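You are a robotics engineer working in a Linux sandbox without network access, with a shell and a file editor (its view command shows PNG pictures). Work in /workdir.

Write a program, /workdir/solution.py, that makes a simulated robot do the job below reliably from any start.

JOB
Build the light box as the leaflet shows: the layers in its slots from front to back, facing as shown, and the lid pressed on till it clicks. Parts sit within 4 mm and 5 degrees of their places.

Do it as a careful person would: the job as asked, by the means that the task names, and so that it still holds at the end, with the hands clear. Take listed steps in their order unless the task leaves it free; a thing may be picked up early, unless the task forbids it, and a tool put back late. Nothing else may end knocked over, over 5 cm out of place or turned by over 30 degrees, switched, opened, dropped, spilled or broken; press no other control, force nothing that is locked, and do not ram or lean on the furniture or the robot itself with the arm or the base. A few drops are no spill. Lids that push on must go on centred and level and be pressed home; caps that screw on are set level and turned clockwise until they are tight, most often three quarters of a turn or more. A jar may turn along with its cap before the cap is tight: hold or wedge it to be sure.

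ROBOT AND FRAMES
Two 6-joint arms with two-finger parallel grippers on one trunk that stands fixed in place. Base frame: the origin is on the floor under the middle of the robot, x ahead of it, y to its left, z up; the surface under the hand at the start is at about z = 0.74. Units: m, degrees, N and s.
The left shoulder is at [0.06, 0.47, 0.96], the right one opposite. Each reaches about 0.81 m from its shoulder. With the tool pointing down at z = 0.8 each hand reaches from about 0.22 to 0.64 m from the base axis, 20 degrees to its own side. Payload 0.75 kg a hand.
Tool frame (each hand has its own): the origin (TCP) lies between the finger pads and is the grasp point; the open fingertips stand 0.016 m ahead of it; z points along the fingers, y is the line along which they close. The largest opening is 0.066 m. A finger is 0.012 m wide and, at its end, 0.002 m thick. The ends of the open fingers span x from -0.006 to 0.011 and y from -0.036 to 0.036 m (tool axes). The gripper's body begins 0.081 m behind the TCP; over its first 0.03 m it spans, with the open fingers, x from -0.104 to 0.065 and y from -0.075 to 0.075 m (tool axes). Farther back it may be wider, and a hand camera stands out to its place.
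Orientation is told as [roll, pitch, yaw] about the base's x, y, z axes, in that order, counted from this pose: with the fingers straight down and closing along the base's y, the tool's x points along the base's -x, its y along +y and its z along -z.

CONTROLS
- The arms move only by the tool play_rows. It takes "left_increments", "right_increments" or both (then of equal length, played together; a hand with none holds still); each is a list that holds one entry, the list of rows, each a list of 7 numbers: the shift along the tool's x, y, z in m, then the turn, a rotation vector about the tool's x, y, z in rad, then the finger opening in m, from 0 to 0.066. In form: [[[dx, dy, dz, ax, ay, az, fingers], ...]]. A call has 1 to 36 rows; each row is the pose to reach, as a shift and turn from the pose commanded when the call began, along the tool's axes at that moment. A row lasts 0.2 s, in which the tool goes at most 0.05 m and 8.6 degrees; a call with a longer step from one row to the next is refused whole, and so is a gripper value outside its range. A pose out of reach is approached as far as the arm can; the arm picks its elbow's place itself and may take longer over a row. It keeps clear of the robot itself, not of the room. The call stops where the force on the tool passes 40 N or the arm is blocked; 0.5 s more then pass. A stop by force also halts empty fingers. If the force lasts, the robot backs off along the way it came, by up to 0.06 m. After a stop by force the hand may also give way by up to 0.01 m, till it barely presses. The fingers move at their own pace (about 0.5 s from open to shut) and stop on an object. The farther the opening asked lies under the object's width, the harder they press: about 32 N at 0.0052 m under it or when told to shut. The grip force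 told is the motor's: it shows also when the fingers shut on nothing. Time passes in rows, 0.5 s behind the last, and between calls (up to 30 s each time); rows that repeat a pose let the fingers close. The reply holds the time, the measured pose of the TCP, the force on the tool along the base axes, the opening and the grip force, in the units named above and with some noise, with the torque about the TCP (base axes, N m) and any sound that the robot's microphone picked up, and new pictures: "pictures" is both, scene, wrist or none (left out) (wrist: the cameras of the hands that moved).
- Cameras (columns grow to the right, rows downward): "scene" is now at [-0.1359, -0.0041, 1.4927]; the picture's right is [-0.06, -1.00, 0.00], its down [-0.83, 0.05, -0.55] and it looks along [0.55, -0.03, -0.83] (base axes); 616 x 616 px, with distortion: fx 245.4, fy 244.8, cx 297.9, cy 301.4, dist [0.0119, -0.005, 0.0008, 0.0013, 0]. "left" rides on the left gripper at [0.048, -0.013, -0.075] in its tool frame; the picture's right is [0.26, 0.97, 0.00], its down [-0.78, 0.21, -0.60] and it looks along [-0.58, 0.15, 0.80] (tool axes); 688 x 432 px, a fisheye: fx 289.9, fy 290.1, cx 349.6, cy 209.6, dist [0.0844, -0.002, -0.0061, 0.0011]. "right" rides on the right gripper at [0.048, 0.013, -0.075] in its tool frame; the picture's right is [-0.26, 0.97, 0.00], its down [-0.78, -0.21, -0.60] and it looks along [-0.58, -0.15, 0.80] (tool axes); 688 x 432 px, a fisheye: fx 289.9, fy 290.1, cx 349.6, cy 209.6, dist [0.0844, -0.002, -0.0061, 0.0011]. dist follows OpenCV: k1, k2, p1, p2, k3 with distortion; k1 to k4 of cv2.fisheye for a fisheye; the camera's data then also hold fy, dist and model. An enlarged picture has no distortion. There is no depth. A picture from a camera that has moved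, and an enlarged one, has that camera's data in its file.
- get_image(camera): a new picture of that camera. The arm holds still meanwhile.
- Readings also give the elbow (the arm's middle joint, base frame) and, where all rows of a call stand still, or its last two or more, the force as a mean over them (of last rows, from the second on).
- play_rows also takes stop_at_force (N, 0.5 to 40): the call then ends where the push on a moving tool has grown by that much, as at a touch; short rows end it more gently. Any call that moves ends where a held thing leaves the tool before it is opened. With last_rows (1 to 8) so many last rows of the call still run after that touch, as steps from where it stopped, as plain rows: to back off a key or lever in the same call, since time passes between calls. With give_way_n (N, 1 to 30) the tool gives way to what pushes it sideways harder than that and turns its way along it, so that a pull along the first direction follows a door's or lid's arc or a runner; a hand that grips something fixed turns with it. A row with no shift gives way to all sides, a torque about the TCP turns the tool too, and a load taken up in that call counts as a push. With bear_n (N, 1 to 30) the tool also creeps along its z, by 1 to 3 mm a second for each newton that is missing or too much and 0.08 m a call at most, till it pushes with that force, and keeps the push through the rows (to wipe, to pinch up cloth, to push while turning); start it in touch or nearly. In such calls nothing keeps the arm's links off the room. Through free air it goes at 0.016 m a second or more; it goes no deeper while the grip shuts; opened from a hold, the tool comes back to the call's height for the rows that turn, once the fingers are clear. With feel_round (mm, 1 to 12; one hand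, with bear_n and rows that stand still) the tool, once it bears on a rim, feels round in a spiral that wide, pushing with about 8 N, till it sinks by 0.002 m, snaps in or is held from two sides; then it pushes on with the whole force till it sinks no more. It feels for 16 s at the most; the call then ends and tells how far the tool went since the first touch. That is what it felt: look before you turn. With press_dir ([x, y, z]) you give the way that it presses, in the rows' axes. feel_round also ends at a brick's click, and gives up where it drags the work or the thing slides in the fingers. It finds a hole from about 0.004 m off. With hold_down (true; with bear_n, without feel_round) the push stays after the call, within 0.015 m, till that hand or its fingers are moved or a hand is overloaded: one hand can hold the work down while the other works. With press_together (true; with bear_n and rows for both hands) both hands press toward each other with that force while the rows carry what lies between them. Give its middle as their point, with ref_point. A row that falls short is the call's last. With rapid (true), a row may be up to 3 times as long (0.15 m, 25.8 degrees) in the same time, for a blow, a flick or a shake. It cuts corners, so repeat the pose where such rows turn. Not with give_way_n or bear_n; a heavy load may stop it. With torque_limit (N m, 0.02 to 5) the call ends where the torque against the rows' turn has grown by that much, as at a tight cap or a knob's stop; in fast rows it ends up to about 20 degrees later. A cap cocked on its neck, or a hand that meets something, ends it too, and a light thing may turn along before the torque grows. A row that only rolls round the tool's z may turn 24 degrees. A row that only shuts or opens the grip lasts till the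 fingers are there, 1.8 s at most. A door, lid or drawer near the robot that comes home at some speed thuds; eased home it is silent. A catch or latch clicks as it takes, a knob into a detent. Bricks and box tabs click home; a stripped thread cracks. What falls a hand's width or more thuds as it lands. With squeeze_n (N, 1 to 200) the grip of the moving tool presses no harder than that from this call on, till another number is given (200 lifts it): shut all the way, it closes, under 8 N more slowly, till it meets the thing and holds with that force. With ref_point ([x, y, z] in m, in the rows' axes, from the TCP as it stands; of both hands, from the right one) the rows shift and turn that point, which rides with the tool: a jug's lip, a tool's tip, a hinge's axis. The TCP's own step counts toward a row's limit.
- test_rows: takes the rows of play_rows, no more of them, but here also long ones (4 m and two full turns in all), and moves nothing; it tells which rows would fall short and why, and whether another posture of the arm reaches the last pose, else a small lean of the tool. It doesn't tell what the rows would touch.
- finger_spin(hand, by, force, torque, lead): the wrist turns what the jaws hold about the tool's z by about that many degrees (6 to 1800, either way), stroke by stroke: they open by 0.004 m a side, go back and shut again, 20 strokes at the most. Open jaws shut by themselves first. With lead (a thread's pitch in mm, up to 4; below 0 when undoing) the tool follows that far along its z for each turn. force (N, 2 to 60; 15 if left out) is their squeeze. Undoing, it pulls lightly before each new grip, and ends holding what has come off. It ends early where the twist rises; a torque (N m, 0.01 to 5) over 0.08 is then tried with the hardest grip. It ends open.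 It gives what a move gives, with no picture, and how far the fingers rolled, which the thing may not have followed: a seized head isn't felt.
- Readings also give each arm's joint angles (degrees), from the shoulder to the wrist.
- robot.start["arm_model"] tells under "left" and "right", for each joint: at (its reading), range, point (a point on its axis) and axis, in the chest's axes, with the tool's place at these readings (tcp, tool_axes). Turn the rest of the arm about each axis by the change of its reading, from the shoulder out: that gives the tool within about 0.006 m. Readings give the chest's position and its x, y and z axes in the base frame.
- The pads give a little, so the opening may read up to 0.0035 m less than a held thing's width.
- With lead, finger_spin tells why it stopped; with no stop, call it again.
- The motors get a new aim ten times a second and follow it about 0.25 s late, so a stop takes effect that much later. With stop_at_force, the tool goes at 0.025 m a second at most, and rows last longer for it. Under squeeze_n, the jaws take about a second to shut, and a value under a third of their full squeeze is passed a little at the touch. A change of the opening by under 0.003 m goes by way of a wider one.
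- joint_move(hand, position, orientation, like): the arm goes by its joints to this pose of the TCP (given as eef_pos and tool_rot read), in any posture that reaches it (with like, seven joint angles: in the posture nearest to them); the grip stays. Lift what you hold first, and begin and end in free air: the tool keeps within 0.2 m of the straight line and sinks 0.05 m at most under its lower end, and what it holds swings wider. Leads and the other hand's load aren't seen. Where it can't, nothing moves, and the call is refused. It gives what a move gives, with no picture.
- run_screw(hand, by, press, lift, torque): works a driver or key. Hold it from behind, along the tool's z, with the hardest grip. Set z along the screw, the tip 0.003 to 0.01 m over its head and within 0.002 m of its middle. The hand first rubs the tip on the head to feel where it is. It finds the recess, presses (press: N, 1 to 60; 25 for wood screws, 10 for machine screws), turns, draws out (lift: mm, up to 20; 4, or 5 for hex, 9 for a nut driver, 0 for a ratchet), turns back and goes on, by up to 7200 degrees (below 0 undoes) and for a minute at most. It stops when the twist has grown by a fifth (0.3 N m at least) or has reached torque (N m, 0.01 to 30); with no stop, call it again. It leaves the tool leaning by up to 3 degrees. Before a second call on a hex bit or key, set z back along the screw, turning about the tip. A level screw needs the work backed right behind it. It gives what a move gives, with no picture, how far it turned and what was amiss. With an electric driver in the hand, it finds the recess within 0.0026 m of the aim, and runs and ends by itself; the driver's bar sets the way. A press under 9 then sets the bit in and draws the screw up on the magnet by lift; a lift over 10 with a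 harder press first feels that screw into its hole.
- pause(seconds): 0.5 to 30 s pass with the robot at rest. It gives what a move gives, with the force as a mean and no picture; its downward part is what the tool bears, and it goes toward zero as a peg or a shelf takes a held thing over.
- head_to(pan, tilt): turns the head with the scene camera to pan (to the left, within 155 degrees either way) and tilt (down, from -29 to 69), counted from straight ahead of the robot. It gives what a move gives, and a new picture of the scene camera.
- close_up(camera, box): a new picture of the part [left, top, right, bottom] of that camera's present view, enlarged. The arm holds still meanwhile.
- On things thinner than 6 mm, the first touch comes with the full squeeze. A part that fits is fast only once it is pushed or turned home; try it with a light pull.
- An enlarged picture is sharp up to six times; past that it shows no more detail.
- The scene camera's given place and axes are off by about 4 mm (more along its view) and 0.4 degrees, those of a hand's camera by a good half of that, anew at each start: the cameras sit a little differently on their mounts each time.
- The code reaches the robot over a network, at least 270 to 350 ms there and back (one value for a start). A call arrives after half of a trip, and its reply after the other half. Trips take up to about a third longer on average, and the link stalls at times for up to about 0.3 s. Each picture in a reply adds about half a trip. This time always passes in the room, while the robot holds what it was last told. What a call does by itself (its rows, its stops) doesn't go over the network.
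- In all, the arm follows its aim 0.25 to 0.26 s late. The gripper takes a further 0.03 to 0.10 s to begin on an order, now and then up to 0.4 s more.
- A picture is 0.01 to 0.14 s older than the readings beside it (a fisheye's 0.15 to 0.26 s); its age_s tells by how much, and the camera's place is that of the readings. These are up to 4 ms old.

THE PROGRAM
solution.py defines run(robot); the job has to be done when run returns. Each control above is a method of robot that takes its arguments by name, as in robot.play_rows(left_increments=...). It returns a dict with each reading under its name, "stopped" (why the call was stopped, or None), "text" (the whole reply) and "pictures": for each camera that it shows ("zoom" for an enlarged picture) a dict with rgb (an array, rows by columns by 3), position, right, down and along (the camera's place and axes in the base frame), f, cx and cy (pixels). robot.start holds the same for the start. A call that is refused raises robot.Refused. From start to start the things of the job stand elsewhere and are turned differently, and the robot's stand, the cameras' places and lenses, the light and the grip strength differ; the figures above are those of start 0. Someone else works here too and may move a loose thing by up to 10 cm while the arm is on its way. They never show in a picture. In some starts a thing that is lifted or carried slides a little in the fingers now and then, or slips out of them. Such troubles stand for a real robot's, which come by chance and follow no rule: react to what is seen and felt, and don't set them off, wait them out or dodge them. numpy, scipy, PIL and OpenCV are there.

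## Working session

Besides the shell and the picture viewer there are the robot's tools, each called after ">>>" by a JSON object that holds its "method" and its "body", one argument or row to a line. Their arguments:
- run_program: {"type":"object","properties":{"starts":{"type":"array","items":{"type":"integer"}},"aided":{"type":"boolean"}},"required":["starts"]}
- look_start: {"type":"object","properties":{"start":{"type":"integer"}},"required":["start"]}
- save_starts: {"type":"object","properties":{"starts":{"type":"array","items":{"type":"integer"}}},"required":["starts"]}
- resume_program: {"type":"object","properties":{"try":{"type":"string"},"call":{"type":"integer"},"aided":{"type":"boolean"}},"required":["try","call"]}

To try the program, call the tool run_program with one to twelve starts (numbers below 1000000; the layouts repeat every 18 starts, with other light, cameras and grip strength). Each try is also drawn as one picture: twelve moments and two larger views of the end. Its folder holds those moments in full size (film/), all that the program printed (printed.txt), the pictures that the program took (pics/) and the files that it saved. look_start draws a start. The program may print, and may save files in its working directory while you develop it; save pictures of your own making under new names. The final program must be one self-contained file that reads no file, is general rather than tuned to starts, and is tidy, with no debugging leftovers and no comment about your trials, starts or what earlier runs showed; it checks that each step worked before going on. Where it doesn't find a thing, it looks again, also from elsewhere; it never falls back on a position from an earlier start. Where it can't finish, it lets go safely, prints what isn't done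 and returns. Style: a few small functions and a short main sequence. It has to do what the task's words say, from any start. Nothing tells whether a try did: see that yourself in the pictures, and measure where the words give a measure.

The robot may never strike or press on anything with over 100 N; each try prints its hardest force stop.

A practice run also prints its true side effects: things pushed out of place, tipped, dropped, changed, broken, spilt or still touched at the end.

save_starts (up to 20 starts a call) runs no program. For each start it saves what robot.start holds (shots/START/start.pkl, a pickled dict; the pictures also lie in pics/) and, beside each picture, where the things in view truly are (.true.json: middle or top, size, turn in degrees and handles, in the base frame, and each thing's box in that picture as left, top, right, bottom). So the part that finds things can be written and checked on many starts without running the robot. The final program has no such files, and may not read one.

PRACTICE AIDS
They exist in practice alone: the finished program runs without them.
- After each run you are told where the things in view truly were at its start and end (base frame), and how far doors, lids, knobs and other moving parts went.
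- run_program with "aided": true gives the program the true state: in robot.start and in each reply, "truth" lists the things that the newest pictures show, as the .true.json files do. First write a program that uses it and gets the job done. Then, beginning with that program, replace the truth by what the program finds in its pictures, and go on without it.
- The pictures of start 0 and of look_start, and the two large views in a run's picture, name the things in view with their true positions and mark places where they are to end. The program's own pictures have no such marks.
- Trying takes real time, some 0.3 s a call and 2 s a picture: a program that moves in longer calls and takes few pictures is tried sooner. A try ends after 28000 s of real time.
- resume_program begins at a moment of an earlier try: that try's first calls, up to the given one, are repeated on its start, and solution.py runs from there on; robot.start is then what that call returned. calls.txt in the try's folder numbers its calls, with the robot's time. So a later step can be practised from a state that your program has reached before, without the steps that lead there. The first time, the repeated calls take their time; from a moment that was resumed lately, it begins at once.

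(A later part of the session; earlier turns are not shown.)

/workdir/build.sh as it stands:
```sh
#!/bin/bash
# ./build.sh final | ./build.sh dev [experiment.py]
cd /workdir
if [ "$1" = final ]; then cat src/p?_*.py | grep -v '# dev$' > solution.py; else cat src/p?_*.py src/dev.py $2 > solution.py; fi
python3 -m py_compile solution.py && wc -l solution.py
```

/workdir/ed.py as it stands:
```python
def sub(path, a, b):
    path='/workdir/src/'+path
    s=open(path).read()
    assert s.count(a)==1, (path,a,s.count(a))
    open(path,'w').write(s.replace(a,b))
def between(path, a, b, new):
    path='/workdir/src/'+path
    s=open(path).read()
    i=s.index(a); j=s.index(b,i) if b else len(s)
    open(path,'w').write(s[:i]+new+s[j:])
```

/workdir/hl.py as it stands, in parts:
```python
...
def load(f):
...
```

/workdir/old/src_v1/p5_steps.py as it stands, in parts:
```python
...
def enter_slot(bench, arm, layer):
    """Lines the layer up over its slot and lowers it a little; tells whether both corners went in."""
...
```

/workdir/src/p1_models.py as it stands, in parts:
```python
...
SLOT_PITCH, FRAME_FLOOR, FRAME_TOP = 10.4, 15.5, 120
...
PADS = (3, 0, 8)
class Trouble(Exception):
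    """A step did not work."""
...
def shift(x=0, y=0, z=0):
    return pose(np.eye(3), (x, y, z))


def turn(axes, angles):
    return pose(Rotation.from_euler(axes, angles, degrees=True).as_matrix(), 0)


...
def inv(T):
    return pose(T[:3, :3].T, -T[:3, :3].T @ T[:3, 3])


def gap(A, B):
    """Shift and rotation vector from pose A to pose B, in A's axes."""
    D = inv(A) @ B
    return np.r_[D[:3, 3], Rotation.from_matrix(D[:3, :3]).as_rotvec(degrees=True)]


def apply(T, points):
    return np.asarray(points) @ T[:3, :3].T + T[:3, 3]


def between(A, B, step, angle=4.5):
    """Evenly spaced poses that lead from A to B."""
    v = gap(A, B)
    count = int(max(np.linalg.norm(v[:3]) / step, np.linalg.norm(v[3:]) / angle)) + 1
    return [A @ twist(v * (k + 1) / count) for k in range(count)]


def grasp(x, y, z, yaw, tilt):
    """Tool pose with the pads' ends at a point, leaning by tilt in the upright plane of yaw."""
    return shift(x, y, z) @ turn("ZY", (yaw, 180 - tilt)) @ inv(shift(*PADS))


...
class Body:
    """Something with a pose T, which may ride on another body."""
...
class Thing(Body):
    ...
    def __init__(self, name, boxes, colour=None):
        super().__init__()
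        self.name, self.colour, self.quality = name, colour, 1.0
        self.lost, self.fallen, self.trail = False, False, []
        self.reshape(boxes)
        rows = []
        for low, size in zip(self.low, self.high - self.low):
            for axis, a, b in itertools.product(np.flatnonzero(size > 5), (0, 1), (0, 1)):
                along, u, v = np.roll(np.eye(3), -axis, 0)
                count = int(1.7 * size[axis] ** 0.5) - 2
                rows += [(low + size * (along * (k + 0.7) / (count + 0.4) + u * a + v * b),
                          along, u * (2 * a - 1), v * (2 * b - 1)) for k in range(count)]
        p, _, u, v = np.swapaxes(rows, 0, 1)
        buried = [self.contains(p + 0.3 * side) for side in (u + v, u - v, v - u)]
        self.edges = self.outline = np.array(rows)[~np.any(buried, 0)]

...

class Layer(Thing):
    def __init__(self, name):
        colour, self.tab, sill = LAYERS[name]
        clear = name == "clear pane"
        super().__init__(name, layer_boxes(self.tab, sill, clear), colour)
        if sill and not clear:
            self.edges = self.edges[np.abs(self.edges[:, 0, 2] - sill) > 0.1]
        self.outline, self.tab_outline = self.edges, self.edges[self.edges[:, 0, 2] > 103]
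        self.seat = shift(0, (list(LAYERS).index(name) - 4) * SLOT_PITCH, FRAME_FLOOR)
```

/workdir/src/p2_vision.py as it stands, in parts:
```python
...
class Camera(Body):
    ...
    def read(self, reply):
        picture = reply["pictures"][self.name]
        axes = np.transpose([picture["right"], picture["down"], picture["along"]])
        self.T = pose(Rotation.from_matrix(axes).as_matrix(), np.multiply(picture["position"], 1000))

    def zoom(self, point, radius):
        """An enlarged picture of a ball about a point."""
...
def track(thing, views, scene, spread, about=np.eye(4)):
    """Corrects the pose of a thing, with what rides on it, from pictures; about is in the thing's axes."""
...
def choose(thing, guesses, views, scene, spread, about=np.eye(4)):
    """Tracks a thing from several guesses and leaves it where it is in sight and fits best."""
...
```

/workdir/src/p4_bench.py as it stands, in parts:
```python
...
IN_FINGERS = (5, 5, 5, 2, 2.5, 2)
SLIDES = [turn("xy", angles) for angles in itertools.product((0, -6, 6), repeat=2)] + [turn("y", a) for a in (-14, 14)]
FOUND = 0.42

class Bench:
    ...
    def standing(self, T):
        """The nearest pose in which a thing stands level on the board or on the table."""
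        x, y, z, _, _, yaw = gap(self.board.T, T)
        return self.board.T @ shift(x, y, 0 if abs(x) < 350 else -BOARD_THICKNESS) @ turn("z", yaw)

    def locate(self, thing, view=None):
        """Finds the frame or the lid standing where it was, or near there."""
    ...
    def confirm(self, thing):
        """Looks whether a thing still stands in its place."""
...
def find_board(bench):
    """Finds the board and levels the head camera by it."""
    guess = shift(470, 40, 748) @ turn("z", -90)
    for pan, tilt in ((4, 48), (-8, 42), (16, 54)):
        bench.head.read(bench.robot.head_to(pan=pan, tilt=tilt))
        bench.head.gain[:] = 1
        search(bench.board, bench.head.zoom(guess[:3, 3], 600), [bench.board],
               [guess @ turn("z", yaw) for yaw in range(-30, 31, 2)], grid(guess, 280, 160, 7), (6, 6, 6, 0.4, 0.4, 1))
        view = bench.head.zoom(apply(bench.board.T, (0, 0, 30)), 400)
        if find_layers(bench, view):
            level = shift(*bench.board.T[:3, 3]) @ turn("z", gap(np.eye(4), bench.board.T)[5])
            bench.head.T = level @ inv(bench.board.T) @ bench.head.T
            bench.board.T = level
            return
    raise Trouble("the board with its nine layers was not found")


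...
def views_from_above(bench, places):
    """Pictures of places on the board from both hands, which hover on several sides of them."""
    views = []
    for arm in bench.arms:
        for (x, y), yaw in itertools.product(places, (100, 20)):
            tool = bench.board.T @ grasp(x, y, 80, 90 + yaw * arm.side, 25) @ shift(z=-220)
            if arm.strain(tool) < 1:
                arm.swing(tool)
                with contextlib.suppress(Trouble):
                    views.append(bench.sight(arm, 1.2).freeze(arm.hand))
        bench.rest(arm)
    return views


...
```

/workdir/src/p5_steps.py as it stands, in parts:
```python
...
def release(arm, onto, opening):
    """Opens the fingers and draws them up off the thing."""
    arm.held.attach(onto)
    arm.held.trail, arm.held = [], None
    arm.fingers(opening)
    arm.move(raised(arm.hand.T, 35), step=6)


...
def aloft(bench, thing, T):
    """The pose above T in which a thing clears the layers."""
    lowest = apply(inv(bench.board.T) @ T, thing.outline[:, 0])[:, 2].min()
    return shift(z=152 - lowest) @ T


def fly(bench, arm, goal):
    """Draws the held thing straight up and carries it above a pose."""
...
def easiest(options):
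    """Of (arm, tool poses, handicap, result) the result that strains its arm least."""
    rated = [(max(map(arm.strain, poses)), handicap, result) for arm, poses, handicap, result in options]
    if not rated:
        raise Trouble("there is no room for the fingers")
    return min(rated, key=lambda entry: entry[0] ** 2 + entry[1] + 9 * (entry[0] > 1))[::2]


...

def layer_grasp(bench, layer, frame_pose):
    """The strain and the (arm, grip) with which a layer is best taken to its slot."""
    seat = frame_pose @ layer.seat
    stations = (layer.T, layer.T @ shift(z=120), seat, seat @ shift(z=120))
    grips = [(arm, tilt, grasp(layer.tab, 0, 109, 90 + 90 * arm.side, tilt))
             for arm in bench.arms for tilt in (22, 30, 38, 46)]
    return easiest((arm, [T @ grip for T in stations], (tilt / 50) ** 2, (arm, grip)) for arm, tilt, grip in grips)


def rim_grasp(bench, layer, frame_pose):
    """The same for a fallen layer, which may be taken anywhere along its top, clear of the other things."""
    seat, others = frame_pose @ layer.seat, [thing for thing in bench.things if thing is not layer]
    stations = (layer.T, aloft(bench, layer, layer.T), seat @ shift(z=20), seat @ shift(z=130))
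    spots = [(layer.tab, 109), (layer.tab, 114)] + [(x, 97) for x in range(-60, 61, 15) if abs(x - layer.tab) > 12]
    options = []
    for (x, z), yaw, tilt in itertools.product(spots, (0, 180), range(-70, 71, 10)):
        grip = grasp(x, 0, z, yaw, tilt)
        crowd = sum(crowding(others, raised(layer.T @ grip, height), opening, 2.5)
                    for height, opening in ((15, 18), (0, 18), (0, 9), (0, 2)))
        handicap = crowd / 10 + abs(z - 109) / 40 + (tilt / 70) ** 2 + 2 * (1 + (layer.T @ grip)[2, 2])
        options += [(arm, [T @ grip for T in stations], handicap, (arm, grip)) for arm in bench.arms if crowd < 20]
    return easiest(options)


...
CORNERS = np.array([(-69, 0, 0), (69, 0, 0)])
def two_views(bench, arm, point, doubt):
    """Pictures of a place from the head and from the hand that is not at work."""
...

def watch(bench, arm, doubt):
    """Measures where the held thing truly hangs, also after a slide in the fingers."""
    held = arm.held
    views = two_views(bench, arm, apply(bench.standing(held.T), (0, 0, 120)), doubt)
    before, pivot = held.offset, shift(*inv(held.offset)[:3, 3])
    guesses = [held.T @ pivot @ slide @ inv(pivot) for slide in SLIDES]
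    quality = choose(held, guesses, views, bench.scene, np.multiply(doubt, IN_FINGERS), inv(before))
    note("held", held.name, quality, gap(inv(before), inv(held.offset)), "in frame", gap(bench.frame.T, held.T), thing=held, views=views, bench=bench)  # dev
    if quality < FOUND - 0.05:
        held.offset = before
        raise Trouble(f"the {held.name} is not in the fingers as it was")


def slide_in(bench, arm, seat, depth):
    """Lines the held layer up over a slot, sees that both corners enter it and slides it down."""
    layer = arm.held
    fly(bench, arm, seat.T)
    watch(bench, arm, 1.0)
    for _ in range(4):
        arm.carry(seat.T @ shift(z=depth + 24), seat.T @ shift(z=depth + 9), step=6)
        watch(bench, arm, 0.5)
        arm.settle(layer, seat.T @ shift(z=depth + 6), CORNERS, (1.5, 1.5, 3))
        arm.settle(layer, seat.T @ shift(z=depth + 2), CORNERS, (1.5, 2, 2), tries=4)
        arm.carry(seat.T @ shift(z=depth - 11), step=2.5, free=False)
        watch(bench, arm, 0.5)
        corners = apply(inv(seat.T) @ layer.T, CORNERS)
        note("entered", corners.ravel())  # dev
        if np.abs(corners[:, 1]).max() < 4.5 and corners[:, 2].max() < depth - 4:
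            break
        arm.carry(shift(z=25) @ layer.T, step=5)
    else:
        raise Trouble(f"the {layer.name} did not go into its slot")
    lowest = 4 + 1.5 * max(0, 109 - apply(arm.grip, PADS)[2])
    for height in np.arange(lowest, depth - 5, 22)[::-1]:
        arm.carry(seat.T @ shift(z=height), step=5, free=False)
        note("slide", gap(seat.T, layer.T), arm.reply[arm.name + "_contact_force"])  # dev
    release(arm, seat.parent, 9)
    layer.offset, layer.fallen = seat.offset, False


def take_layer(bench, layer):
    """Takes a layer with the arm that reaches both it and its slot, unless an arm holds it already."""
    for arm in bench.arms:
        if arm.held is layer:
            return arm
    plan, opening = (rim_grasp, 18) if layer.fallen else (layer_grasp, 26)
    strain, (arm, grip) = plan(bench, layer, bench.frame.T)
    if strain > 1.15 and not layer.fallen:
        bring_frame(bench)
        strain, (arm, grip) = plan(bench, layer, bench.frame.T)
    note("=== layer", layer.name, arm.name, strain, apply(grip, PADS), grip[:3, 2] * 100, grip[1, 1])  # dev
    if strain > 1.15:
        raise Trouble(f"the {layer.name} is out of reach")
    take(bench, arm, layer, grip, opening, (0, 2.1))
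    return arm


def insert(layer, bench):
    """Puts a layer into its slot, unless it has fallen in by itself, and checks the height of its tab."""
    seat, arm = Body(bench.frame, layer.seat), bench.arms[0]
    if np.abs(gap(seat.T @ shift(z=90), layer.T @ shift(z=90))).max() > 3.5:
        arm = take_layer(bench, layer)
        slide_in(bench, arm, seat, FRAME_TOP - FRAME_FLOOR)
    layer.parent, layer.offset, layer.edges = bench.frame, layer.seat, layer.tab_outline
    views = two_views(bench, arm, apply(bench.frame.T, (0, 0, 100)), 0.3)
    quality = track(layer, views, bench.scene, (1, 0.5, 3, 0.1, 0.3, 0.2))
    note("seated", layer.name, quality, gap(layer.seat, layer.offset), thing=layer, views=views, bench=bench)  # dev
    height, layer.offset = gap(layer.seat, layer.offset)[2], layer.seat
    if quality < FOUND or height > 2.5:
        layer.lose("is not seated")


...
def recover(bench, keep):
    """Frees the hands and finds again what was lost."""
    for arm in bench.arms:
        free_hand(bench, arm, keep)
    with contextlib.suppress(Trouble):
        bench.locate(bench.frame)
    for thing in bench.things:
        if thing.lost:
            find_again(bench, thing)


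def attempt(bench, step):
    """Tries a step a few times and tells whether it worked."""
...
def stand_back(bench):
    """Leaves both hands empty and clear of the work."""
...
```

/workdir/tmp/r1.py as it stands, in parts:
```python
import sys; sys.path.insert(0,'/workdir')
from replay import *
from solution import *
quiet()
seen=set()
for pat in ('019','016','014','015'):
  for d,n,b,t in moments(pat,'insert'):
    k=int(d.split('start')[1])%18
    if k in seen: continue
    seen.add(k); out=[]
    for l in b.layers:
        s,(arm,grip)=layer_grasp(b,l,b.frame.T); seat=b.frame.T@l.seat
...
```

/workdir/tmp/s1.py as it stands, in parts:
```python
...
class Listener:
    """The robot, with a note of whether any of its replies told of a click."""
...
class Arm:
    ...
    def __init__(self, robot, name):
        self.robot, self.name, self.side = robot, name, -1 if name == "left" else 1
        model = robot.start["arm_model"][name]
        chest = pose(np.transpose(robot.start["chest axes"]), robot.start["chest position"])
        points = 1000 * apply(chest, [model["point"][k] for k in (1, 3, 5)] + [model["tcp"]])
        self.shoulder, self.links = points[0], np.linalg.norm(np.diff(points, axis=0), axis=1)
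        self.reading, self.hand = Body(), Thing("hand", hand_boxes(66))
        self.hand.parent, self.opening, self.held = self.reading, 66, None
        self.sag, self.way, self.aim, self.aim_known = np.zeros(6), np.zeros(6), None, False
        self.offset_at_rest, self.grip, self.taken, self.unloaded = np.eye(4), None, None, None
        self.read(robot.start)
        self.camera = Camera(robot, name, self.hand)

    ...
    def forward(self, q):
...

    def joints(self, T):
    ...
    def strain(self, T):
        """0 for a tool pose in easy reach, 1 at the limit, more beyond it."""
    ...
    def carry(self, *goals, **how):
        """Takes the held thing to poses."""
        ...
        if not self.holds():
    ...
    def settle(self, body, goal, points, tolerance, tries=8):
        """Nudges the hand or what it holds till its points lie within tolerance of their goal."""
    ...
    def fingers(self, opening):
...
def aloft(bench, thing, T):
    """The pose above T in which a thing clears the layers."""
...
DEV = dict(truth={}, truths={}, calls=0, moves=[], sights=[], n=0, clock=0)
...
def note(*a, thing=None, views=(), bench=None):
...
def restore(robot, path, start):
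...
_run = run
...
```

```bash
cd /workdir && python3 - <<'EOF'
from ed import *
import pickle
print(pickle.load(open('shots/0/start.pkl','rb'))['arm_model']['left']['range'])
sub('p1_models.py','self.name, self.colour, self.quality = name, colour, 1.0','self.name, self.colour, self.quality, self.swing = name, colour, 1.0, 0')
sub('p1_models.py','''class Layer(Thing):
''','''class Layer(Thing):
    """A card; swing is the angle by which it would turn if it hung loosely by its tab."""

''')
sub('p1_models.py','''* SLOT_PITCH, FRAME_FLOOR)
''','''* SLOT_PITCH, FRAME_FLOOR)
        self.swing = np.degrees(np.arctan2(self.tab, 58))
''')
sub('p4_bench.py','''SLIDES = [turn("xy", angles) for angles in itertools.product((0, -6, 6), repeat=2)] + [turn("y", a) for a in (-14, 14)]
''','''SLIDES = list(itertools.product((0, -6, 6), repeat=2)) + [(0, -13), (0, 13)]
SWINGS = [(0, angle) for angle in range(-77, 78, 7)] + list(itertools.product((-13, 13), (0, -10, 10)))
''')
between('p5_steps.py','def watch(','def slide_in(','''def watch(bench, arm, doubt):
    """Measures where the held thing truly hangs, also after a slide in the fingers."""
    held = arm.held
    views = two_views(bench, arm, apply(bench.standing(held.T), (0, 0, 120)), doubt)
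    before, pivot = held.offset, shift(*apply(inv(held.offset), PADS))
    for turns, scale, good in ((SLIDES, doubt, FOUND + 0.1), (SLIDES + SWINGS, 1.3, FOUND - 0.05)):
        guesses = [held.T @ pivot @ turn("xy", angles) @ inv(pivot) for angles in turns]
        quality = choose(held, guesses, views, bench.scene, np.multiply(scale, IN_FINGERS), inv(before))
        note("held", held.name, quality, gap(inv(before), inv(held.offset)), "in frame", gap(bench.frame.T, held.T), thing=held, views=views, bench=bench)  # dev
        if quality > good:
            return
        held.offset = before
    raise Trouble(f"the {held.name} is not in the fingers as it was")


''')
sub('p5_steps.py','''    """The pose above T in which a thing clears the layers."""''','''    """The pose above T in which a thing clears the layers, even if it swings down in the fingers."""''')
sub('p5_steps.py','shift(z=152 - lowest) @ T','shift(z=152 + 0.9 * abs(thing.swing) - lowest) @ T')
between('p5_steps.py','def layer_grasp(','def rim_grasp(','''def layer_grasp(bench, layer, frame_pose):
    """The strain and the (arm, grip) with which a layer is best taken to its slot."""
    seat, options = frame_pose @ layer.seat, []
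    stations = (layer.T, layer.T @ shift(z=120), seat, seat @ shift(z=120))
    for arm, tilt in itertools.product(bench.arms, (22, 30, 38, 46)):
        grip, swung = (grasp(layer.tab, 0, 109, 90 + 90 * arm.side, tilt + a) for a in (0, arm.side * layer.swing))
        handicap = (tilt / 50) ** 2 + arm.strain(stations[-1] @ swung) / 2
        options.append((arm, [T @ grip for T in stations], handicap, (arm, grip)))
    return easiest(options)


''')
between('p5_steps.py','def slide_in(','def take_layer(','''def enter_slot(bench, arm):
    """Lines the held layer up over its slot and sees that both lower corners go in."""
    layer = arm.held
    mouth = Body(bench.frame, layer.seat @ shift(z=FRAME_TOP - FRAME_FLOOR))
    fly(bench, arm, mouth.T)
    watch(bench, arm, 1.0)
    for _ in range(4):
        arm.carry(mouth.T @ shift(z=24), mouth.T @ shift(z=9), step=6)
        watch(bench, arm, 0.5)
        arm.settle(layer, mouth.T @ shift(z=6), CORNERS, (1.5, 1.5, 3))
        arm.settle(layer, mouth.T @ shift(z=2), CORNERS, (1.5, 2, 2), tries=4)
        arm.carry(mouth.T @ shift(z=-11), step=2.5, free=False)
        watch(bench, arm, 0.5)
        corners = apply(inv(mouth.T) @ layer.T, CORNERS)
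        note("entered", corners.ravel())  # dev
        if np.abs(corners[:, 1]).max() < 4.5 and corners[:, 2].max() < -4:
            return
        arm.carry(shift(z=25) @ layer.T, step=5)
    raise Trouble(f"the {layer.name} did not go into its slot")


def slide_down(bench, arm):
    """Slides the held layer down its slot. A hand that holds it low or leans far lets go early."""
    layer = arm.held
    lean = np.degrees(np.arccos(-layer.offset[2, 2]))
    lowest = 4 + 1.5 * max(0, 109 - apply(arm.grip, PADS)[2], lean - 58)
    for height in np.arange(lowest, FRAME_TOP - FRAME_FLOOR - 12, 22)[::-1]:
        arm.carry(bench.frame.T @ layer.seat @ shift(z=height), step=5, free=False)
        note("slide", gap(bench.frame.T @ layer.seat, layer.T), arm.reply[arm.name + "_contact_force"])  # dev
    release(arm, bench.frame, 9)


''')
between('p5_steps.py','    seat, arm = Body(bench.frame, layer.seat), bench.arms[0]','    views = two_views(bench, arm, apply(bench.frame.T, (0, 0, 100)), 0.3)','''    arm, top = bench.arms[0], shift(z=90)
    if np.abs(gap(bench.frame.T @ layer.seat @ top, layer.T @ top)).max() > 3.5:
        arm = take_layer(bench, layer)
        enter_slot(bench, arm)
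        slide_down(bench, arm)
    layer.parent, layer.offset, layer.edges, layer.fallen = bench.frame, layer.seat, layer.tab_outline, False
''')
between('p5_steps.py','    with contextlib.suppress(Trouble):\n        bench.locate(bench.frame)','    for thing in bench.things:\n        if thing.lost','''    view = bench.head.zoom(apply(bench.board.T, (0, 0, 30)), 400)
    track(bench.board, [view], bench.scene, (3, 3, 0.1, 0.02, 0.02, 0.7))
    for thing in (bench.frame, bench.lid):
        with contextlib.suppress(Trouble):
            if thing.parent is None and not thing.lost:
                bench.confirm(thing)
''')
EOF
./build.sh dev; python3 tmp/w6.py 019_start132 209;  python3 tmp/r1.py
```

```text
[[-175.0, 175.0], [-104.0, 70.0], [0.0, 0.0], [2.0, 178.0], [-175.0, 175.0], [-105.0, 126.0], [-175.0, 175.0]]
1436 solution.py
('sight', 'right', [0.54], array([ 8.6, 13.3, -6.3,  1.6,  1.2, -1.3]), 'change', array([ 3.9,  1.2,  0.2, -0.2,  0.5,  0.2]))
('choose', 'pink layer', [0.21, 0.2, 0.17, 0.2, 0.16, 0.15, 0.15, 0.16, 0.18, 0.24, 0.14])
('held', 'pink layer', 0.2423355132341385, array([-7.6,  6.5,  5.9,  0.2, 12.5,  1.8]), 'in frame', array([ 15.4,  -7.3, 165.9,  -0.7, -12.5,   1.6]))
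('choose', 'pink layer', [0.28, 0.28, 0.21, 0.2, 0.22, 0.21, 0.24, 0.22, 0.24, 0.27, 0.17, 0.33, 0.2, 0.18, 0.18, 0.17, 0.25, 0.24, 0.32, 0.34, 0.27, 0.24, 0.28, 0.16, 0.16, 0.17, 0.13, 0.13, 0.16, 0.16, 0.18, 0.35, 0.85, 0.84, 0.22, 0.21, 0.22, 0.24, 0.24, 0.24])
('held', 'pink layer', 0.8530648350715637, array([ 13.5,   3.9, -17.8,  -4.6, -71. ,   2.6]), 'in frame', array([-145.8,  -16.7,  169.2,   -5.1,   71. ,    0.3]))
 0 l22 .0/.4/.0 r22 .0/.5/.0 l30 .2/.7/.1 r22 .0/.0/.0 l22 .3/.7/.0 l46 .0/.3/1.0 r30 .0/.3/1.0 r22 .0/.1/.0 l30 .3/.7/.0
 1 l22 .0/.0/.0 r30 .5/.9/.3 l22 .0/.5/.0 r30 .2/.6/.0 l22 .0/.0/.0 l22 .0/.0/.7 r46 .5/.8/1.5 r38 .2/.6/.0 l22 .0/.0/.0
 3 l22 .2/.7/.3 r22 .0/.4/.0 l30 .4/.8/.3 r22 .0/.0/.0 l30 .1/.6/.0 l46 .2/.6/1.3 r30 .0/.0/.5 r22 .0/.0/.0 l38 .1/.5/.0
 4 l22 .0/.0/.0 r22 .0/.3/.0 l30 .3/.8/.2 r22 .0/.0/.0 l22 .0/.3/.0 l38 .0/.2/1.0 r30 .1/.5/1.2 r22 .0/.4/.0 l22 .2/.6/.0
 6 l22 .0/.0/.0 r30 .1/.5/.2 l22 .0/.5/.0 r22 .3/.7/.0 l22 .0/.0/.0 l30 .0/.0/.5 r46 .1/.5/1.2 r30 .3/.7/.0 l22 .0/.0/.0
 9 l22 .0/.0/.0 r22 .3/.8/.0 l22 .1/.6/.0 r22 .0/.3/.0 l22 .0/.0/.0 l30 .0/.1/.8 r38 .1/.5/1.2 r22 .3/.7/.0 l22 .0/.2/.0
11 l22 .0/.0/.0 r38 .8/1.2/.9 l22 .7/1.2/.0 r38 .1/.5/.1 l22 .0/.1/.0 l30 .0/.4/.9 r46 .8/1.1/1.9 r38 .4/.8/.0 l22 .2/.7/.0
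14 l22 .0/.0/.0 r46 1.0/1.3/.6 l22 .6/1.1/.0 r46 .7/1.1/.0 l22 .0/.0/.0 l22 .0/.4/.2 l46 1.0/1.4/.0 l46 .6/1.0/.6 l22 .0/.0/.0
10 l22 .0/.0/.0 r22 .3/.8/.0 l22 .2/.7/.0 r22 .0/.4/.0 l22 .0/.0/.0 l30 .0/.3/1.1 r38 .2/.5/1.3 r22 .3/.8/.0 l22 .0/.4/.0
12 l22 .0/.0/.0 r30 .3/.7/.2 l22 .1/.6/.0 r30 .1/.5/.0 l22 .0/.0/.0 l30 .0/.0/.5 r46 .4/.7/1.4 r38 .1/.5/.0 l22 .0/.0/.0
13 l22 .0/.0/.0 r22 .3/.8/.0 l22 .0/.5/.0 r22 .0/.3/.0 l22 .0/.0/.0 l30 .0/.2/.9 r38 .1/.5/1.2 r22 .3/.7/.0 l22 .0/.2/.0
17 l22 .0/.0/.0 r38 .8/1.2/.8 l22 .6/1.1/.0 r38 .1/.5/.0 l22 .0/.0/.0 l30 .0/.3/.8 r46 .7/1.1/1.8 r38 .4/.8/.0 l22 .1/.5/.0
 8 l22 .0/.0/.0 r46 1.0/1.3/.6 l22 .6/1.1/.0 r46 .8/1.1/.0 l22 .0/.0/.0 l22 .0/.3/.3 l46 1.1/1.5/.0 l46 .7/1.1/.8 l22 .0/.0/.0
 2 l22 .0/.0/.0 r30 .4/.8/.3 l22 .0/.4/.0 r30 .0/.4/.0 l22 .0/.0/.0 l22 .0/.1/.7 r46 .3/.6/1.3 r30 .4/.8/.0 l22 .0/.0/.0
 5 l22 .0/.0/.0 r38 .6/1.1/.0 l30 .8/1.2/.0 r30 .1/.5/.0 l22 .0/.4/.0 l38 .0/.4/1.0 r46 .4/.7/1.4 r38 .2/.6/.0 l30 .1/.5/.0
 7 l22 .0/.0/.0 r38 .5/1.0/.0 l30 .6/1.0/.0 r30 .2/.6/.0 l22 .0/.3/.0 l38 .0/.3/.9 r46 .5/.8/1.5 r38 .3/.7/.0 l22 .3/.7/.0
16 l22 .0/.0/.0 r38 .7/1.1/.0 l30 .8/1.3/.0 r38 .1/.5/.0 l22 .0/.1/.0 l30 .1/.6/1.1 r46 .8/1.1/1.8 r38 .6/.9/.0 l22 .1/.6/.0
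15 l22 .0/.0/.0 r22 .2/.7/.0 l22 .1/.5/.0 r22 .0/.3/.0 l22 .0/.0/.0 l30 .0/.2/.9 r38 .1/.5/1.2 r22 .3/.7/.0 l22 .0/.2/.0
```

View /workdir/tmp/w3.png

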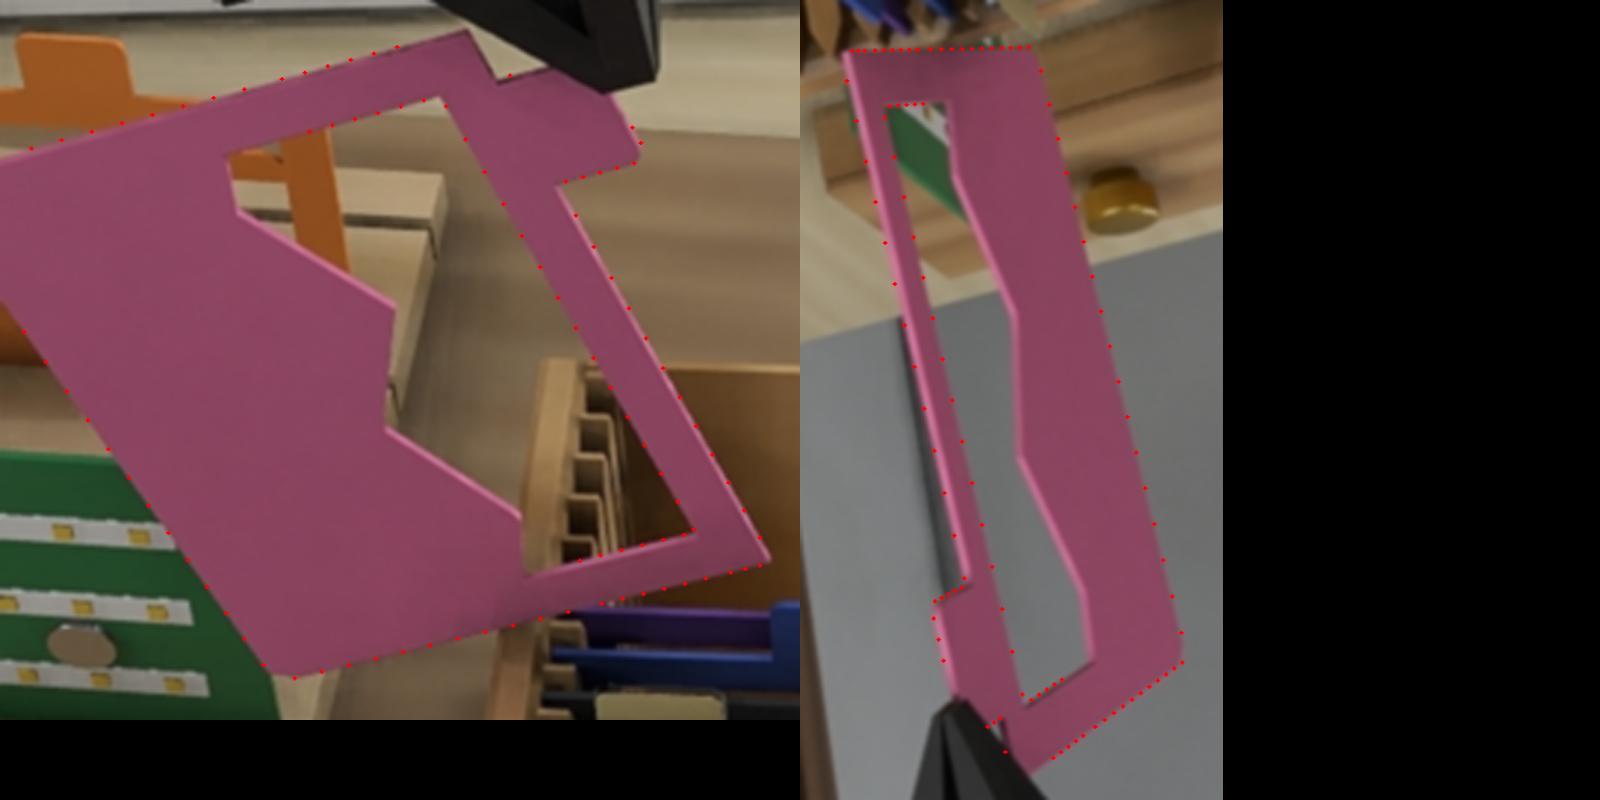

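```bash
cd /workdir && python3 - <<'EOF'
from ed import *
sub('p5_steps.py','''        grip, swung = (grasp(layer.tab, 0, 109, 90 + 90 * arm.side, tilt + a) for a in (0, arm.side * layer.swing))
''','''        grip, swung = (grasp(layer.tab, 0, 109, 90 + 90 * arm.side, lean) @ shift(z=7)
                       for lean in (tilt, tilt + arm.side * layer.swing))
''')
sub('p5_steps.py','max(0, 109 - apply','max(0, 107 - apply')
sub('p5_steps.py','spots = [(layer.tab, 109), (layer.tab, 114)] + [(x, 97) for x in range(-60, 61, 15) if abs(x - layer.tab) > 12]','spots = [(layer.tab, z) for z in (104, 109, 114)] + [(x, 97) for x in range(-60, 61, 15) if x != layer.tab]')
sub('p5_steps.py','abs(z - 109) / 40','abs(z - 106) / 40')
EOF
cat > exp/swing.py <<'EOF'
def experiment(robot):
    robot = Listener(robot)
    now = robot.pause(seconds=0.5)
    b = restore(robot, '/workdir/runs/019_start132/snap/0209.pkl', 132)
    arm = b.arms[0]
    arm.read(now)
    lead = arm.forward(arm.joints(arm.reading.T) + arm.sag)
    arm.aim, arm.aim_known = lead, False
    print(attempt(b, functools.partial(insert, b.layers[4])))
    print(attempt(b, functools.partial(insert, b.layers[5])))
    stand_back(b)
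EOF
./build.sh dev exp/swing.py
```

```text
1448 solution.py
```

>>> {"method": "resume_program", "body": {
  "try": "019_start132",
  "call": 208,
  "aided": true
}}

```text
start 132: the program ran to its end; ended at 509 s after 93 calls; force stops 0; side effects: none; picture: runs/021_start132/film.png
truly, at the start (base frame, m): oak light box frame middle [0.492, 0.06, 0.808], turned -90.0 degrees; clear front pane middle [0.432, 0.275, 0.807], turned -90.0 degrees; black card layer middle [0.506, -0.155, 0.807], turned -90.0 degrees; blue card layer middle [0.532, 0.275, 0.807], turned -90.0 degrees; purple card layer middle [0.407, -0.155, 0.807], turned -90.0 degrees; pink card layer middle [0.332, 0.275, 0.807], turned -90.0 degrees; orange card layer middle [0.482, 0.275, 0.807], turned -90.0 degrees; yellow card layer middle [0.456, -0.155, 0.807], turned -90.0 degrees; white diffuser sheet middle [0.356, -0.155, 0.807], turned -90.0 degrees; green lamp panel middle [0.38, 0.275, 0.808], turned -90.0 degrees; oak light box lid middle [0.343, 0.06, 0.773], turned -90.0 degrees; card layer board middle [0.43, 0.06, 0.751], turned -90.0 degrees
truly, at the end (base frame, m): oak light box frame middle [0.356, 0.062, 0.808], turned -87.0 degrees; clear front pane middle [0.314, 0.06, 0.823], turned -87.0 degrees; black card layer middle [0.324, 0.061, 0.823], turned -87.0 degrees; blue card layer middle [0.335, 0.061, 0.823], turned -87.0 degrees; purple card layer middle [0.345, 0.062, 0.823], turned -87.0 degrees; pink card layer middle [0.356, 0.062, 0.823], turned -87.0 degrees; orange card layer middle [0.365, 0.061, 0.823], turned -87.0 degrees; yellow card layer middle [0.457, -0.155, 0.807], turned -90.0 degrees; white diffuser sheet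 middle [0.358, -0.155, 0.807], turned -90.0 degrees; green lamp panel middle [0.38, 0.275, 0.808], turned -90.0 degrees; oak light box lid middle [0.388, 0.484, 0.765], turned 1.0 degrees
```

```bash
cd /workdir && grep -v -E "sight|locate|choose" runs/021_start132/printed.txt | sed -E 's/  +/ /g' | cut -c1-170 | head -70
```

```text
[209] snapshot insert
Trouble: the pink layer slipped out of the fingers
[229] hunt pink layer -0.00/0.19 0.00/0.35 -0.00/0.49 0.15/0.76 0.16/0.77 0.15/0.74 0.03/0.48 0.12/0.70 0.02/0.44 0.07/0.59 0.04/0.50 0.02/0.47 0.02/0.45 | est-true [-4.7
[229] fallen pink layer [-288.7 -99.5 -0.6 0.8 0.1 0.2]
[229] snapshot insert
[229] === layer pink layer left 0 [-45. 0. 104.] [ -0. 0. -100.] -1.0
[235] settle 1 [0.1 0.1 0.7]
[236] took pink layer 0.9 [-0.3 1.2 2.1 -0.2 -0. 0. ] | est-true [-4.7 -4.4 6. ] yaw -90.3 -90.0 tilt 0
[241] held pink layer 0.83 [ 4.3 -4.6 2.2 2. 0.6 -2.6] in frame [ -8.2 -11.3 181.8 -2.2 1.4 -2.3] | est-true [-8.7 -4.4 5.3] yaw -90.6 -90.0 tilt 3
[244] held pink layer 0.86 [ 0.8 -0.5 0.4 0. -0.1 0.8] in frame [ -0.5 2.1 129.5 0.1 0.1 0.8] | est-true [-8.8 -4.3 6. ] yaw -87.3 -87.0 tilt 1
[251] settle 7 [0.9 1.3 1.6]
[254] settle 3 [0.7 0.6 1.1]
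[257] held pink layer 0.81 [-0.5 0.7 -0.4 -0.3 0.3 0.1] in frame [ -1. 0.5 105.5 -0. 0.5 0.3] | est-true [-9.2 -4.5 6.2] yaw -88.0 -88.0 tilt 1
[257] entered [-70. 0.2 -13.8 68. 0.9 -15.1]
[258] slide [-1.2 -0.8 70.6 -0.1 0.3 0.2] [1.5, -2.4, 2.4]
[259] slide [-0.8 -0.5 49.3 -0.3 0.3 0.1] [1.8, -2.5, 2.2]
[260] slide [-0.6 0.1 29.1 -0.2 0.3 -0. ] [0.8, 0.4, 3.0]
[261] slide [-0.5 -0.5 8.2 -0.1 0.2 -0.2] [0.9, -0.4, 2.8]
[265] seated pink layer 0.8 [ 0.3 -0.1 -1.8 0. 0. 0. ] | est-true [-8.9 -4.3 4.2] yaw -88.2 -88.0 tilt 0
True
[265] snapshot insert
[265] === layer orange layer left 0 [ 18.5 0. 102.9] [ 50. 0. -86.6] 1.0
[275] settle 1 [0.8 1.4 0.6]
[276] took orange layer 0.8 [-0.3 -0.3 1.1 0.3 -0.2 -0.1] | est-true [-5.9 -5.1 6.5] yaw -90.9 -90.0 tilt 3
[281] held orange layer 0.88 [-3.1 4.6 1.2 -2.6 -1.2 -0.1] in frame [ -4. -0.9 166.2 -2.2 1.2 -1.7] | est-true [-9.3 -4. 5.7] yaw -90.0 -89.0 tilt 3
[284] held orange layer 0.87 [-0.2 -0.5 -1.3 0.7 -0.6 0.3] in frame [ -2.3 12.6 127.6 0.6 0.7 0.6] | est-true [-8.7 -4. 5. ] yaw -87.6 -87.0 tilt 0
[285] settle 1 [0.2 0.7 1. ]
[286] settle 1 [0.5 0.3 0.8]
[289] held orange layer 0.83 [ 0.2 -0.1 0. -1. 0.3 -0.1] in frame [ 0.9 9.2 108.8 -1. -0.4 -0.3] | est-true [-9.4 -4.1 5.2] yaw -88.6 -87.0 tilt 1
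[289] entered [-68.1 -0.8 -11.7 69.9 -1.6 -10.7]
[290] slide [ 0.9 -1.2 76.4 -0.2 -0.2 -0. ] [0.1, -0.8, 3.0]
[291] slide [ 0.5 -1.4 53.8 -0. 0. -0.3] [0.4, -0.6, 3.2]
[292] slide [ 1. -1.9 31.8 -0.1 -0.2 -0.4] [-0.5, -1.2, 3.7]
[293] slide [ 1.1 -1.6 10.3 -0.3 0. -0.3] [0.3, -1.8, 3.9]
[297] seated orange layer 0.9 [ 0.6 -0.4 0.1 0. 0.1 -0. ] | est-true [-8.1 -3.7 6.3] yaw -87.7 -87.0 tilt 0
True
real 159 s, cpu 28 s
 
 
 
 
 
 
 
 
 
 
 
 
 
 
```

```bash
cd /workdir && cat > exp/swing2.py <<'EOF'
_take = take
def experiment(robot):
    rng = np.random.default_rng(int(abs(robot.start['left_eef_pos'][0] * 1e4 + robot.start['right_eef_pos'][1] * 1e7 + robot.start['pictures']['scene']['f'] * 100)))
    done = set()
    def take(bench, arm, thing, grip, *a):
        if thing in bench.layers and thing.name not in done:
            done.add(thing.name)
            angle = thing.swing * rng.uniform(0.5, 1.05)
            p = shift(thing.tab, 0, 109); real = p @ turn('y', angle) @ inv(p) @ grip
            print('[%d] !! DROP no, swing' % DEV['calls'], thing.name, round(angle), round(arm.strain(thing.T @ real), 1))
            if arm.strain(thing.T @ real) < 1:
                _take(bench, arm, thing, real, *a)
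                arm.carry(shift(z=25) @ thing.T, step=5, free=False); arm.carry(aloft(bench, thing, thing.T))
                T = thing.T
                thing.offset = inv(grip) @ real @ thing.offset; arm.grip = grip; arm.taken = arm.taken[0], thing.offset
                arm.carry(T)
                return
        _take(bench, arm, thing, grip, *a)
    globals()['take'] = take
    _run(robot)
EOF
./build.sh dev exp/swing2.py
```

```text
1457 solution.py
```

>>> {"method": "run_program", "body": {
  "starts": [144,146,152,155],
  "aided": true
}}

```text
start 144: the program ran to its end; ended at 667 s after 423 calls; force stops 0; side effects: none; picture: runs/022_start144/film.png
truly, at the start (base frame, m): oak light box frame middle [0.546, -0.027, 0.808], turned -100.0 degrees; clear front pane middle [0.426, 0.177, 0.807], turned -88.0 degrees; black card layer middle [0.512, -0.251, 0.807], turned -88.0 degrees; blue card layer middle [0.526, 0.18, 0.807], turned -88.0 degrees; purple card layer middle [0.412, -0.253, 0.807], turned -88.0 degrees; pink card layer middle [0.326, 0.175, 0.807], turned -88.0 degrees; orange card layer middle [0.476, 0.179, 0.807], turned -88.0 degrees; yellow card layer middle [0.462, -0.252, 0.807], turned -88.0 degrees; white diffuser sheet middle [0.362, -0.255, 0.807], turned -88.0 degrees; green lamp panel middle [0.375, 0.176, 0.808], turned -88.0 degrees; oak light box lid middle [0.331, -0.034, 0.773], turned -79.0 degrees; card layer board middle [0.43, -0.038, 0.751], turned -88.0 degrees
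truly, at the end (base frame, m): oak light box frame middle [0.365, -0.041, 0.808], turned -100.0 degrees; clear front pane middle [0.324, -0.033, 0.823], turned -100.0 degrees; black card layer middle [0.334, -0.035, 0.823], turned -100.0 degrees; blue card layer middle [0.344, -0.036, 0.823], turned -100.0 degrees; purple card layer middle [0.354, -0.039, 0.823], turned -100.0 degrees; pink card layer middle [0.365, -0.04, 0.823], turned -100.0 degrees; orange card layer middle [0.375, -0.042, 0.823], turned -100.0 degrees; yellow card layer middle [0.385, -0.044, 0.823], turned -100.0 degrees; white diffuser sheet middle [0.395, -0.047, 0.823], turned -100.0 degrees; green lamp panel middle [0.405, -0.048, 0.823], turned -100.0 degrees; oak light box lid middle [0.365, -0.041, 0.886], turned -101.0 degrees

start 146: the program ran to its end; ended at 680 s after 419 calls; force stops 0; side effects: none; picture: runs/022_start146/film.png
truly, at the start (base frame, m): oak light box frame middle [0.544, 0.096, 0.808], turned -68.0 degrees; clear front pane middle [0.431, 0.325, 0.807], turned -90.0 degrees; black card layer middle [0.506, -0.105, 0.807], turned -90.0 degrees; blue card layer middle [0.532, 0.325, 0.807], turned -90.0 degrees; purple card layer middle [0.407, -0.105, 0.807], turned -90.0 degrees; pink card layer middle [0.332, 0.325, 0.807], turned -90.0 degrees; orange card layer middle [0.482, 0.325, 0.807], turned -90.0 degrees; yellow card layer middle [0.456, -0.105, 0.807], turned -90.0 degrees; white diffuser sheet middle [0.356, -0.105, 0.807], turned -90.0 degrees; green lamp panel middle [0.38, 0.325, 0.808], turned -90.0 degrees; oak light box lid middle [0.343, 0.11, 0.773], turned -90.0 degrees; card layer board middle [0.43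, 0.11, 0.751], turned -90.0 degrees
truly, at the end (base frame, m): oak light box frame middle [0.354, 0.08, 0.808], turned -90.0 degrees; clear front pane middle [0.313, 0.08, 0.823], turned -90.0 degrees; black card layer middle [0.323, 0.08, 0.823], turned -90.0 degrees; blue card layer middle [0.333, 0.081, 0.823], turned -90.0 degrees; purple card layer middle [0.344, 0.08, 0.823], turned -90.0 degrees; pink card layer middle [0.354, 0.08, 0.823], turned -90.0 degrees; orange card layer middle [0.365, 0.081, 0.823], turned -90.0 degrees; yellow card layer middle [0.374, 0.081, 0.823], turned -90.0 degrees; white diffuser sheet middle [0.386, 0.08, 0.823], turned -90.0 degrees; green lamp panel middle [0.394, 0.08, 0.823], turned -90.0 degrees; oak light box lid middle [0.354, 0.08, 0.886], turned -89.0 degrees

start 152: the program ran to its end; ended at 701 s after 449 calls; force stops 0; side effects: none; picture: runs/022_start152/film.png
truly, at the start (base frame, m): oak light box frame middle [0.542, 0.16, 0.808], turned -90.0 degrees; clear front pane middle [0.481, 0.375, 0.807], turned -90.0 degrees; black card layer middle [0.556, -0.055, 0.807], turned -90.0 degrees; blue card layer middle [0.581, 0.375, 0.807], turned -90.0 degrees; purple card layer middle [0.457, -0.055, 0.807], turned -90.0 degrees; pink card layer middle [0.382, 0.375, 0.807], turned -90.0 degrees; orange card layer middle [0.532, 0.375, 0.807], turned -90.0 degrees; yellow card layer middle [0.507, -0.055, 0.807], turned -90.0 degrees; white diffuser sheet middle [0.406, -0.055, 0.807], turned -90.0 degrees; green lamp panel middle [0.43, 0.375, 0.808], turned -90.0 degrees; oak light box lid middle [0.393, 0.16, 0.773], turned -90.0 degrees; card layer board middle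 [0.48, 0.16, 0.751], turned -90.0 degrees; short card divider middle [0.595, -0.828, 0.768], turned -90.0 degrees; divider stand middle [0.62, -0.828, 0.75], turned -90.0 degrees; long card divider middle [0.645, -0.828, 0.768], turned -90.0 degrees
truly, at the end (base frame, m): oak light box frame middle [0.411, 0.165, 0.808], turned -91.0 degrees; clear front pane middle [0.369, 0.167, 0.823], turned -91.0 degrees; black card layer middle [0.379, 0.167, 0.823], turned -91.0 degrees; blue card layer middle [0.391, 0.166, 0.823], turned -91.0 degrees; purple card layer middle [0.4, 0.166, 0.823], turned -91.0 degrees; pink card layer middle [0.411, 0.166, 0.823], turned -91.0 degrees; orange card layer middle [0.422, 0.166, 0.823], turned -91.0 degrees; yellow card layer middle [0.431, 0.164, 0.823], turned -91.0 degrees; white diffuser sheet middle [0.441, 0.166, 0.823], turned -91.0 degrees; green lamp panel middle [0.452, 0.166, 0.823], turned -91.0 degrees; oak light box lid middle [0.411, 0.165, 0.886], turned -91.0 degrees

start 155: the program ran to its end; ended at 737 s after 451 calls; force stops 0; side effects: none; picture: runs/022_start155/film.png
truly, at the start (base frame, m): oak light box frame middle [0.542, 0.11, 0.808], turned -90.0 degrees; clear front pane middle [0.482, 0.325, 0.807], turned -90.0 degrees; black card layer middle [0.556, -0.105, 0.807], turned -90.0 degrees; blue card layer middle [0.582, 0.325, 0.807], turned -90.0 degrees; purple card layer middle [0.457, -0.105, 0.807], turned -90.0 degrees; pink card layer middle [0.382, 0.325, 0.807], turned -90.0 degrees; orange card layer middle [0.532, 0.325, 0.807], turned -90.0 degrees; yellow card layer middle [0.506, -0.105, 0.807], turned -90.0 degrees; white diffuser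 sheet middle [0.406, -0.105, 0.807], turned -90.0 degrees; green lamp panel middle [0.43, 0.325, 0.808], turned -90.0 degrees; oak light box lid middle [0.393, 0.11, 0.773], turned -90.0 degrees; card layer board middle [0.48, 0.11, 0.751], turned -90.0 degrees
truly, at the end (base frame, m): oak light box frame middle [0.411, 0.085, 0.808], turned -99.0 degrees; clear front pane middle [0.37, 0.092, 0.823], turned -99.0 degrees; black card layer middle [0.38, 0.089, 0.823], turned -99.0 degrees; blue card layer middle [0.39, 0.088, 0.823], turned -100.0 degrees; purple card layer middle [0.4, 0.086, 0.823], turned -100.0 degrees; pink card layer middle [0.41, 0.085, 0.823], turned -99.0 degrees; orange card layer middle [0.421, 0.083, 0.823], turned -99.0 degrees; white diffuser sheet middle [0.441, 0.08, 0.823], turned -99.0 degrees; green lamp panel middle [0.45, 0.078, 0.823], turned -99.0 degrees; oak light box lid middle [0.411, 0.085, 0.886], turned -99.0 degrees
```

```bash
cd /workdir; for d in runs/022*; do echo $d; grep "DROP" $d/printed.txt | awk '{printf "%s %s/%s; ", $6, $(NF-1), $NF}'; echo; grep -E "^Trouble|^Not|^The|Error|!! play_rows [^N]" $d/printed.txt | cut -c1-150; grep entered $d/printed.txt | sed -E 's/[][]/ /g' | awk '{printf "(%s %s %s %s) ", $4,$7,$5,$8}'; echo; grep -E "settle [48]" $d/printed.txt | tr '\n' ' '; echo;  grep -E "\] held" $d/printed.txt | sed -E 's/.*held [a-z ]+ ([0-9.]+) .*/\1/' | tr '\n' ' '; echo; done
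```

```text
runs/022_start144
clear -24/0; black 10/0; blue -15/0; purple 31/0; pink -23/0.2; orange 15/0; yellow -13/0; white 39/0; green -20/0; 
The light box is built.
(0.2 0.1 -12.1 -12.4) (1.5 0.7 -10. -10.5) (0.9 0.3 -9.6 -8.9) (0.8 0.1 -11.1 -10.4) (-0.3 -0.4 -11.3 -10.6) (0.6 0.5 -10.4 -10.9) (-1.6 -1.2 -10.8 -11.6) (9.8 4.7 -4.8 -1.6) (0. 0.3 -12.7 -13.) (0.3 0.8 -7.4 -7.6) 
[406] settle 8 [0.2 0.4 1.2] 
0.57 0.68 0.69 0.9 0.9 0.84 0.85 0.89 0.88 0.15 0.89 0.9 0.88 0.79 0.84 0.83 0.86 0.88 0.82 0.86 0.84 0.84 0.16 0.71 0.6 0.84 0.87 0.87 0.81 0.83 0.83 0.71 0.7 0.68 
runs/022_start146
clear -30/0; black 11/0; blue -12/0; purple 33/0; pink -25/0.1; orange 12/0; yellow -11/0; white 35/0.1; green -37/0; 
The light box is built.
(-0.3 -0.8 -11.4 -11.5) (0.4 0.1 -11.1 -10.5) (0.8 1. -10.9 -10.7) (0.6 0.8 -9.5 -9.8) (0.4 0.8 -10.9 -10.8) (-0.6 -2.7 -11.5 -11.) (0.3 0.1 -9.9 -9.9) (1.6 0.7 -10.9 -10.4) (-0.1 0.4 -11.5 -12.1) 
[188] settle 4 [0.  0.8 1.4] [332] settle 4 [0.5 0.6 2.9] [397] settle 4 [0.8 1.  0.7] 
0.56 0.71 0.74 0.9 0.91 0.9 0.93 0.93 0.92 0.19 0.9 0.91 0.88 0.82 0.87 0.82 0.81 0.81 0.79 0.78 0.9 0.85 0.25 0.74 0.77 0.85 0.19 0.8 0.88 0.9 0.74 0.63 0.61 
runs/022_start152
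clear -30/0; black 9/0.3; blue -10/0; purple 25/0; pink -33/0; orange 13/0; yellow -14/0.4; white 21/1.2; green -34/0; 
Trouble: the lid has been moved
The light box is built.
(0.5 1.1 -11.1 -10.9) (-12.6 -3.3 -1.7 -1.6) (0.6 0.9 -3.2 -4.9) (0.6 0.4 -10.4 -10.4) (-0.1 -0.4 -10.4 -10.2) (0.7 0.1 -9.2 -9.8) (-0.4 -0.6 -11.9 -11.7) (0.3 0.8 -10. -10.5) (0.3 -1.6 -11.8 -11.1) (-0.3 0.2 -10.1 -10.1) (-0.4 -2.6 -11.3 -10.5) 
[120] settle 4 [1.3 0.5 2.8] [124] settle 4 [0.9 2.2 2.2] [138] settle 4 [1.4 1.  0.9] [306] settle 4 [0.7 0.2 0.1] 
0.29 0.68 0.74 0.72 0.91 0.9 0.88 0.89 0.91 0.82 0.87 0.94 0.87 0.89 0.22 0.87 0.9 0.9 0.21 0.86 0.86 0.84 0.87 0.85 0.82 0.84 0.87 0.78 0.79 0.89 0.87 0.21 0.89 0.78 0.84 0.69 0.66 0.72 
runs/022_start155
clear -35/0; black 8/0.1; blue -15/0; purple 20/0; pink -33/0; orange 8/0; yellow -13/0; white 27/0; green -21/0; 
The light box is built.
(1. 1.3 -9.8 -9.7) (1.6 0.8 -8.7 -9.2) (1.3 0.9 -10.7 -10.8) (1.3 0.8 -10.5 -10.6) (0.3 0.8 -10.7 -11.3) (1. 0.3 -10.7 -8.8) (-2.1 -4. -14.3 1.9) (1.9 2.4 -2.8 -3.) (1.5 0.6 -6.5 -7.3) (1. 0.8 -10.7 -10.4) (0.2 0.6 -11.4 -11.) 
[123] settle 4 [0.3 0.3 0.6] [303] settle 8 [ 5.8  3.6 10.9] [307] settle 4 [7.9 4.8 2.5] 
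0.3 0.73 0.73 0.72 0.86 0.87 0.88 0.92 0.92 0.91 0.88 0.91 0.88 0.29 0.85 0.78 0.76 0.82 0.81 0.8 0.81 0.82 0.77 0.84 0.83 0.85 0.81 0.65 0.82 0.83 0.71 0.7 0.75 0.63 0.61 0.62 
```

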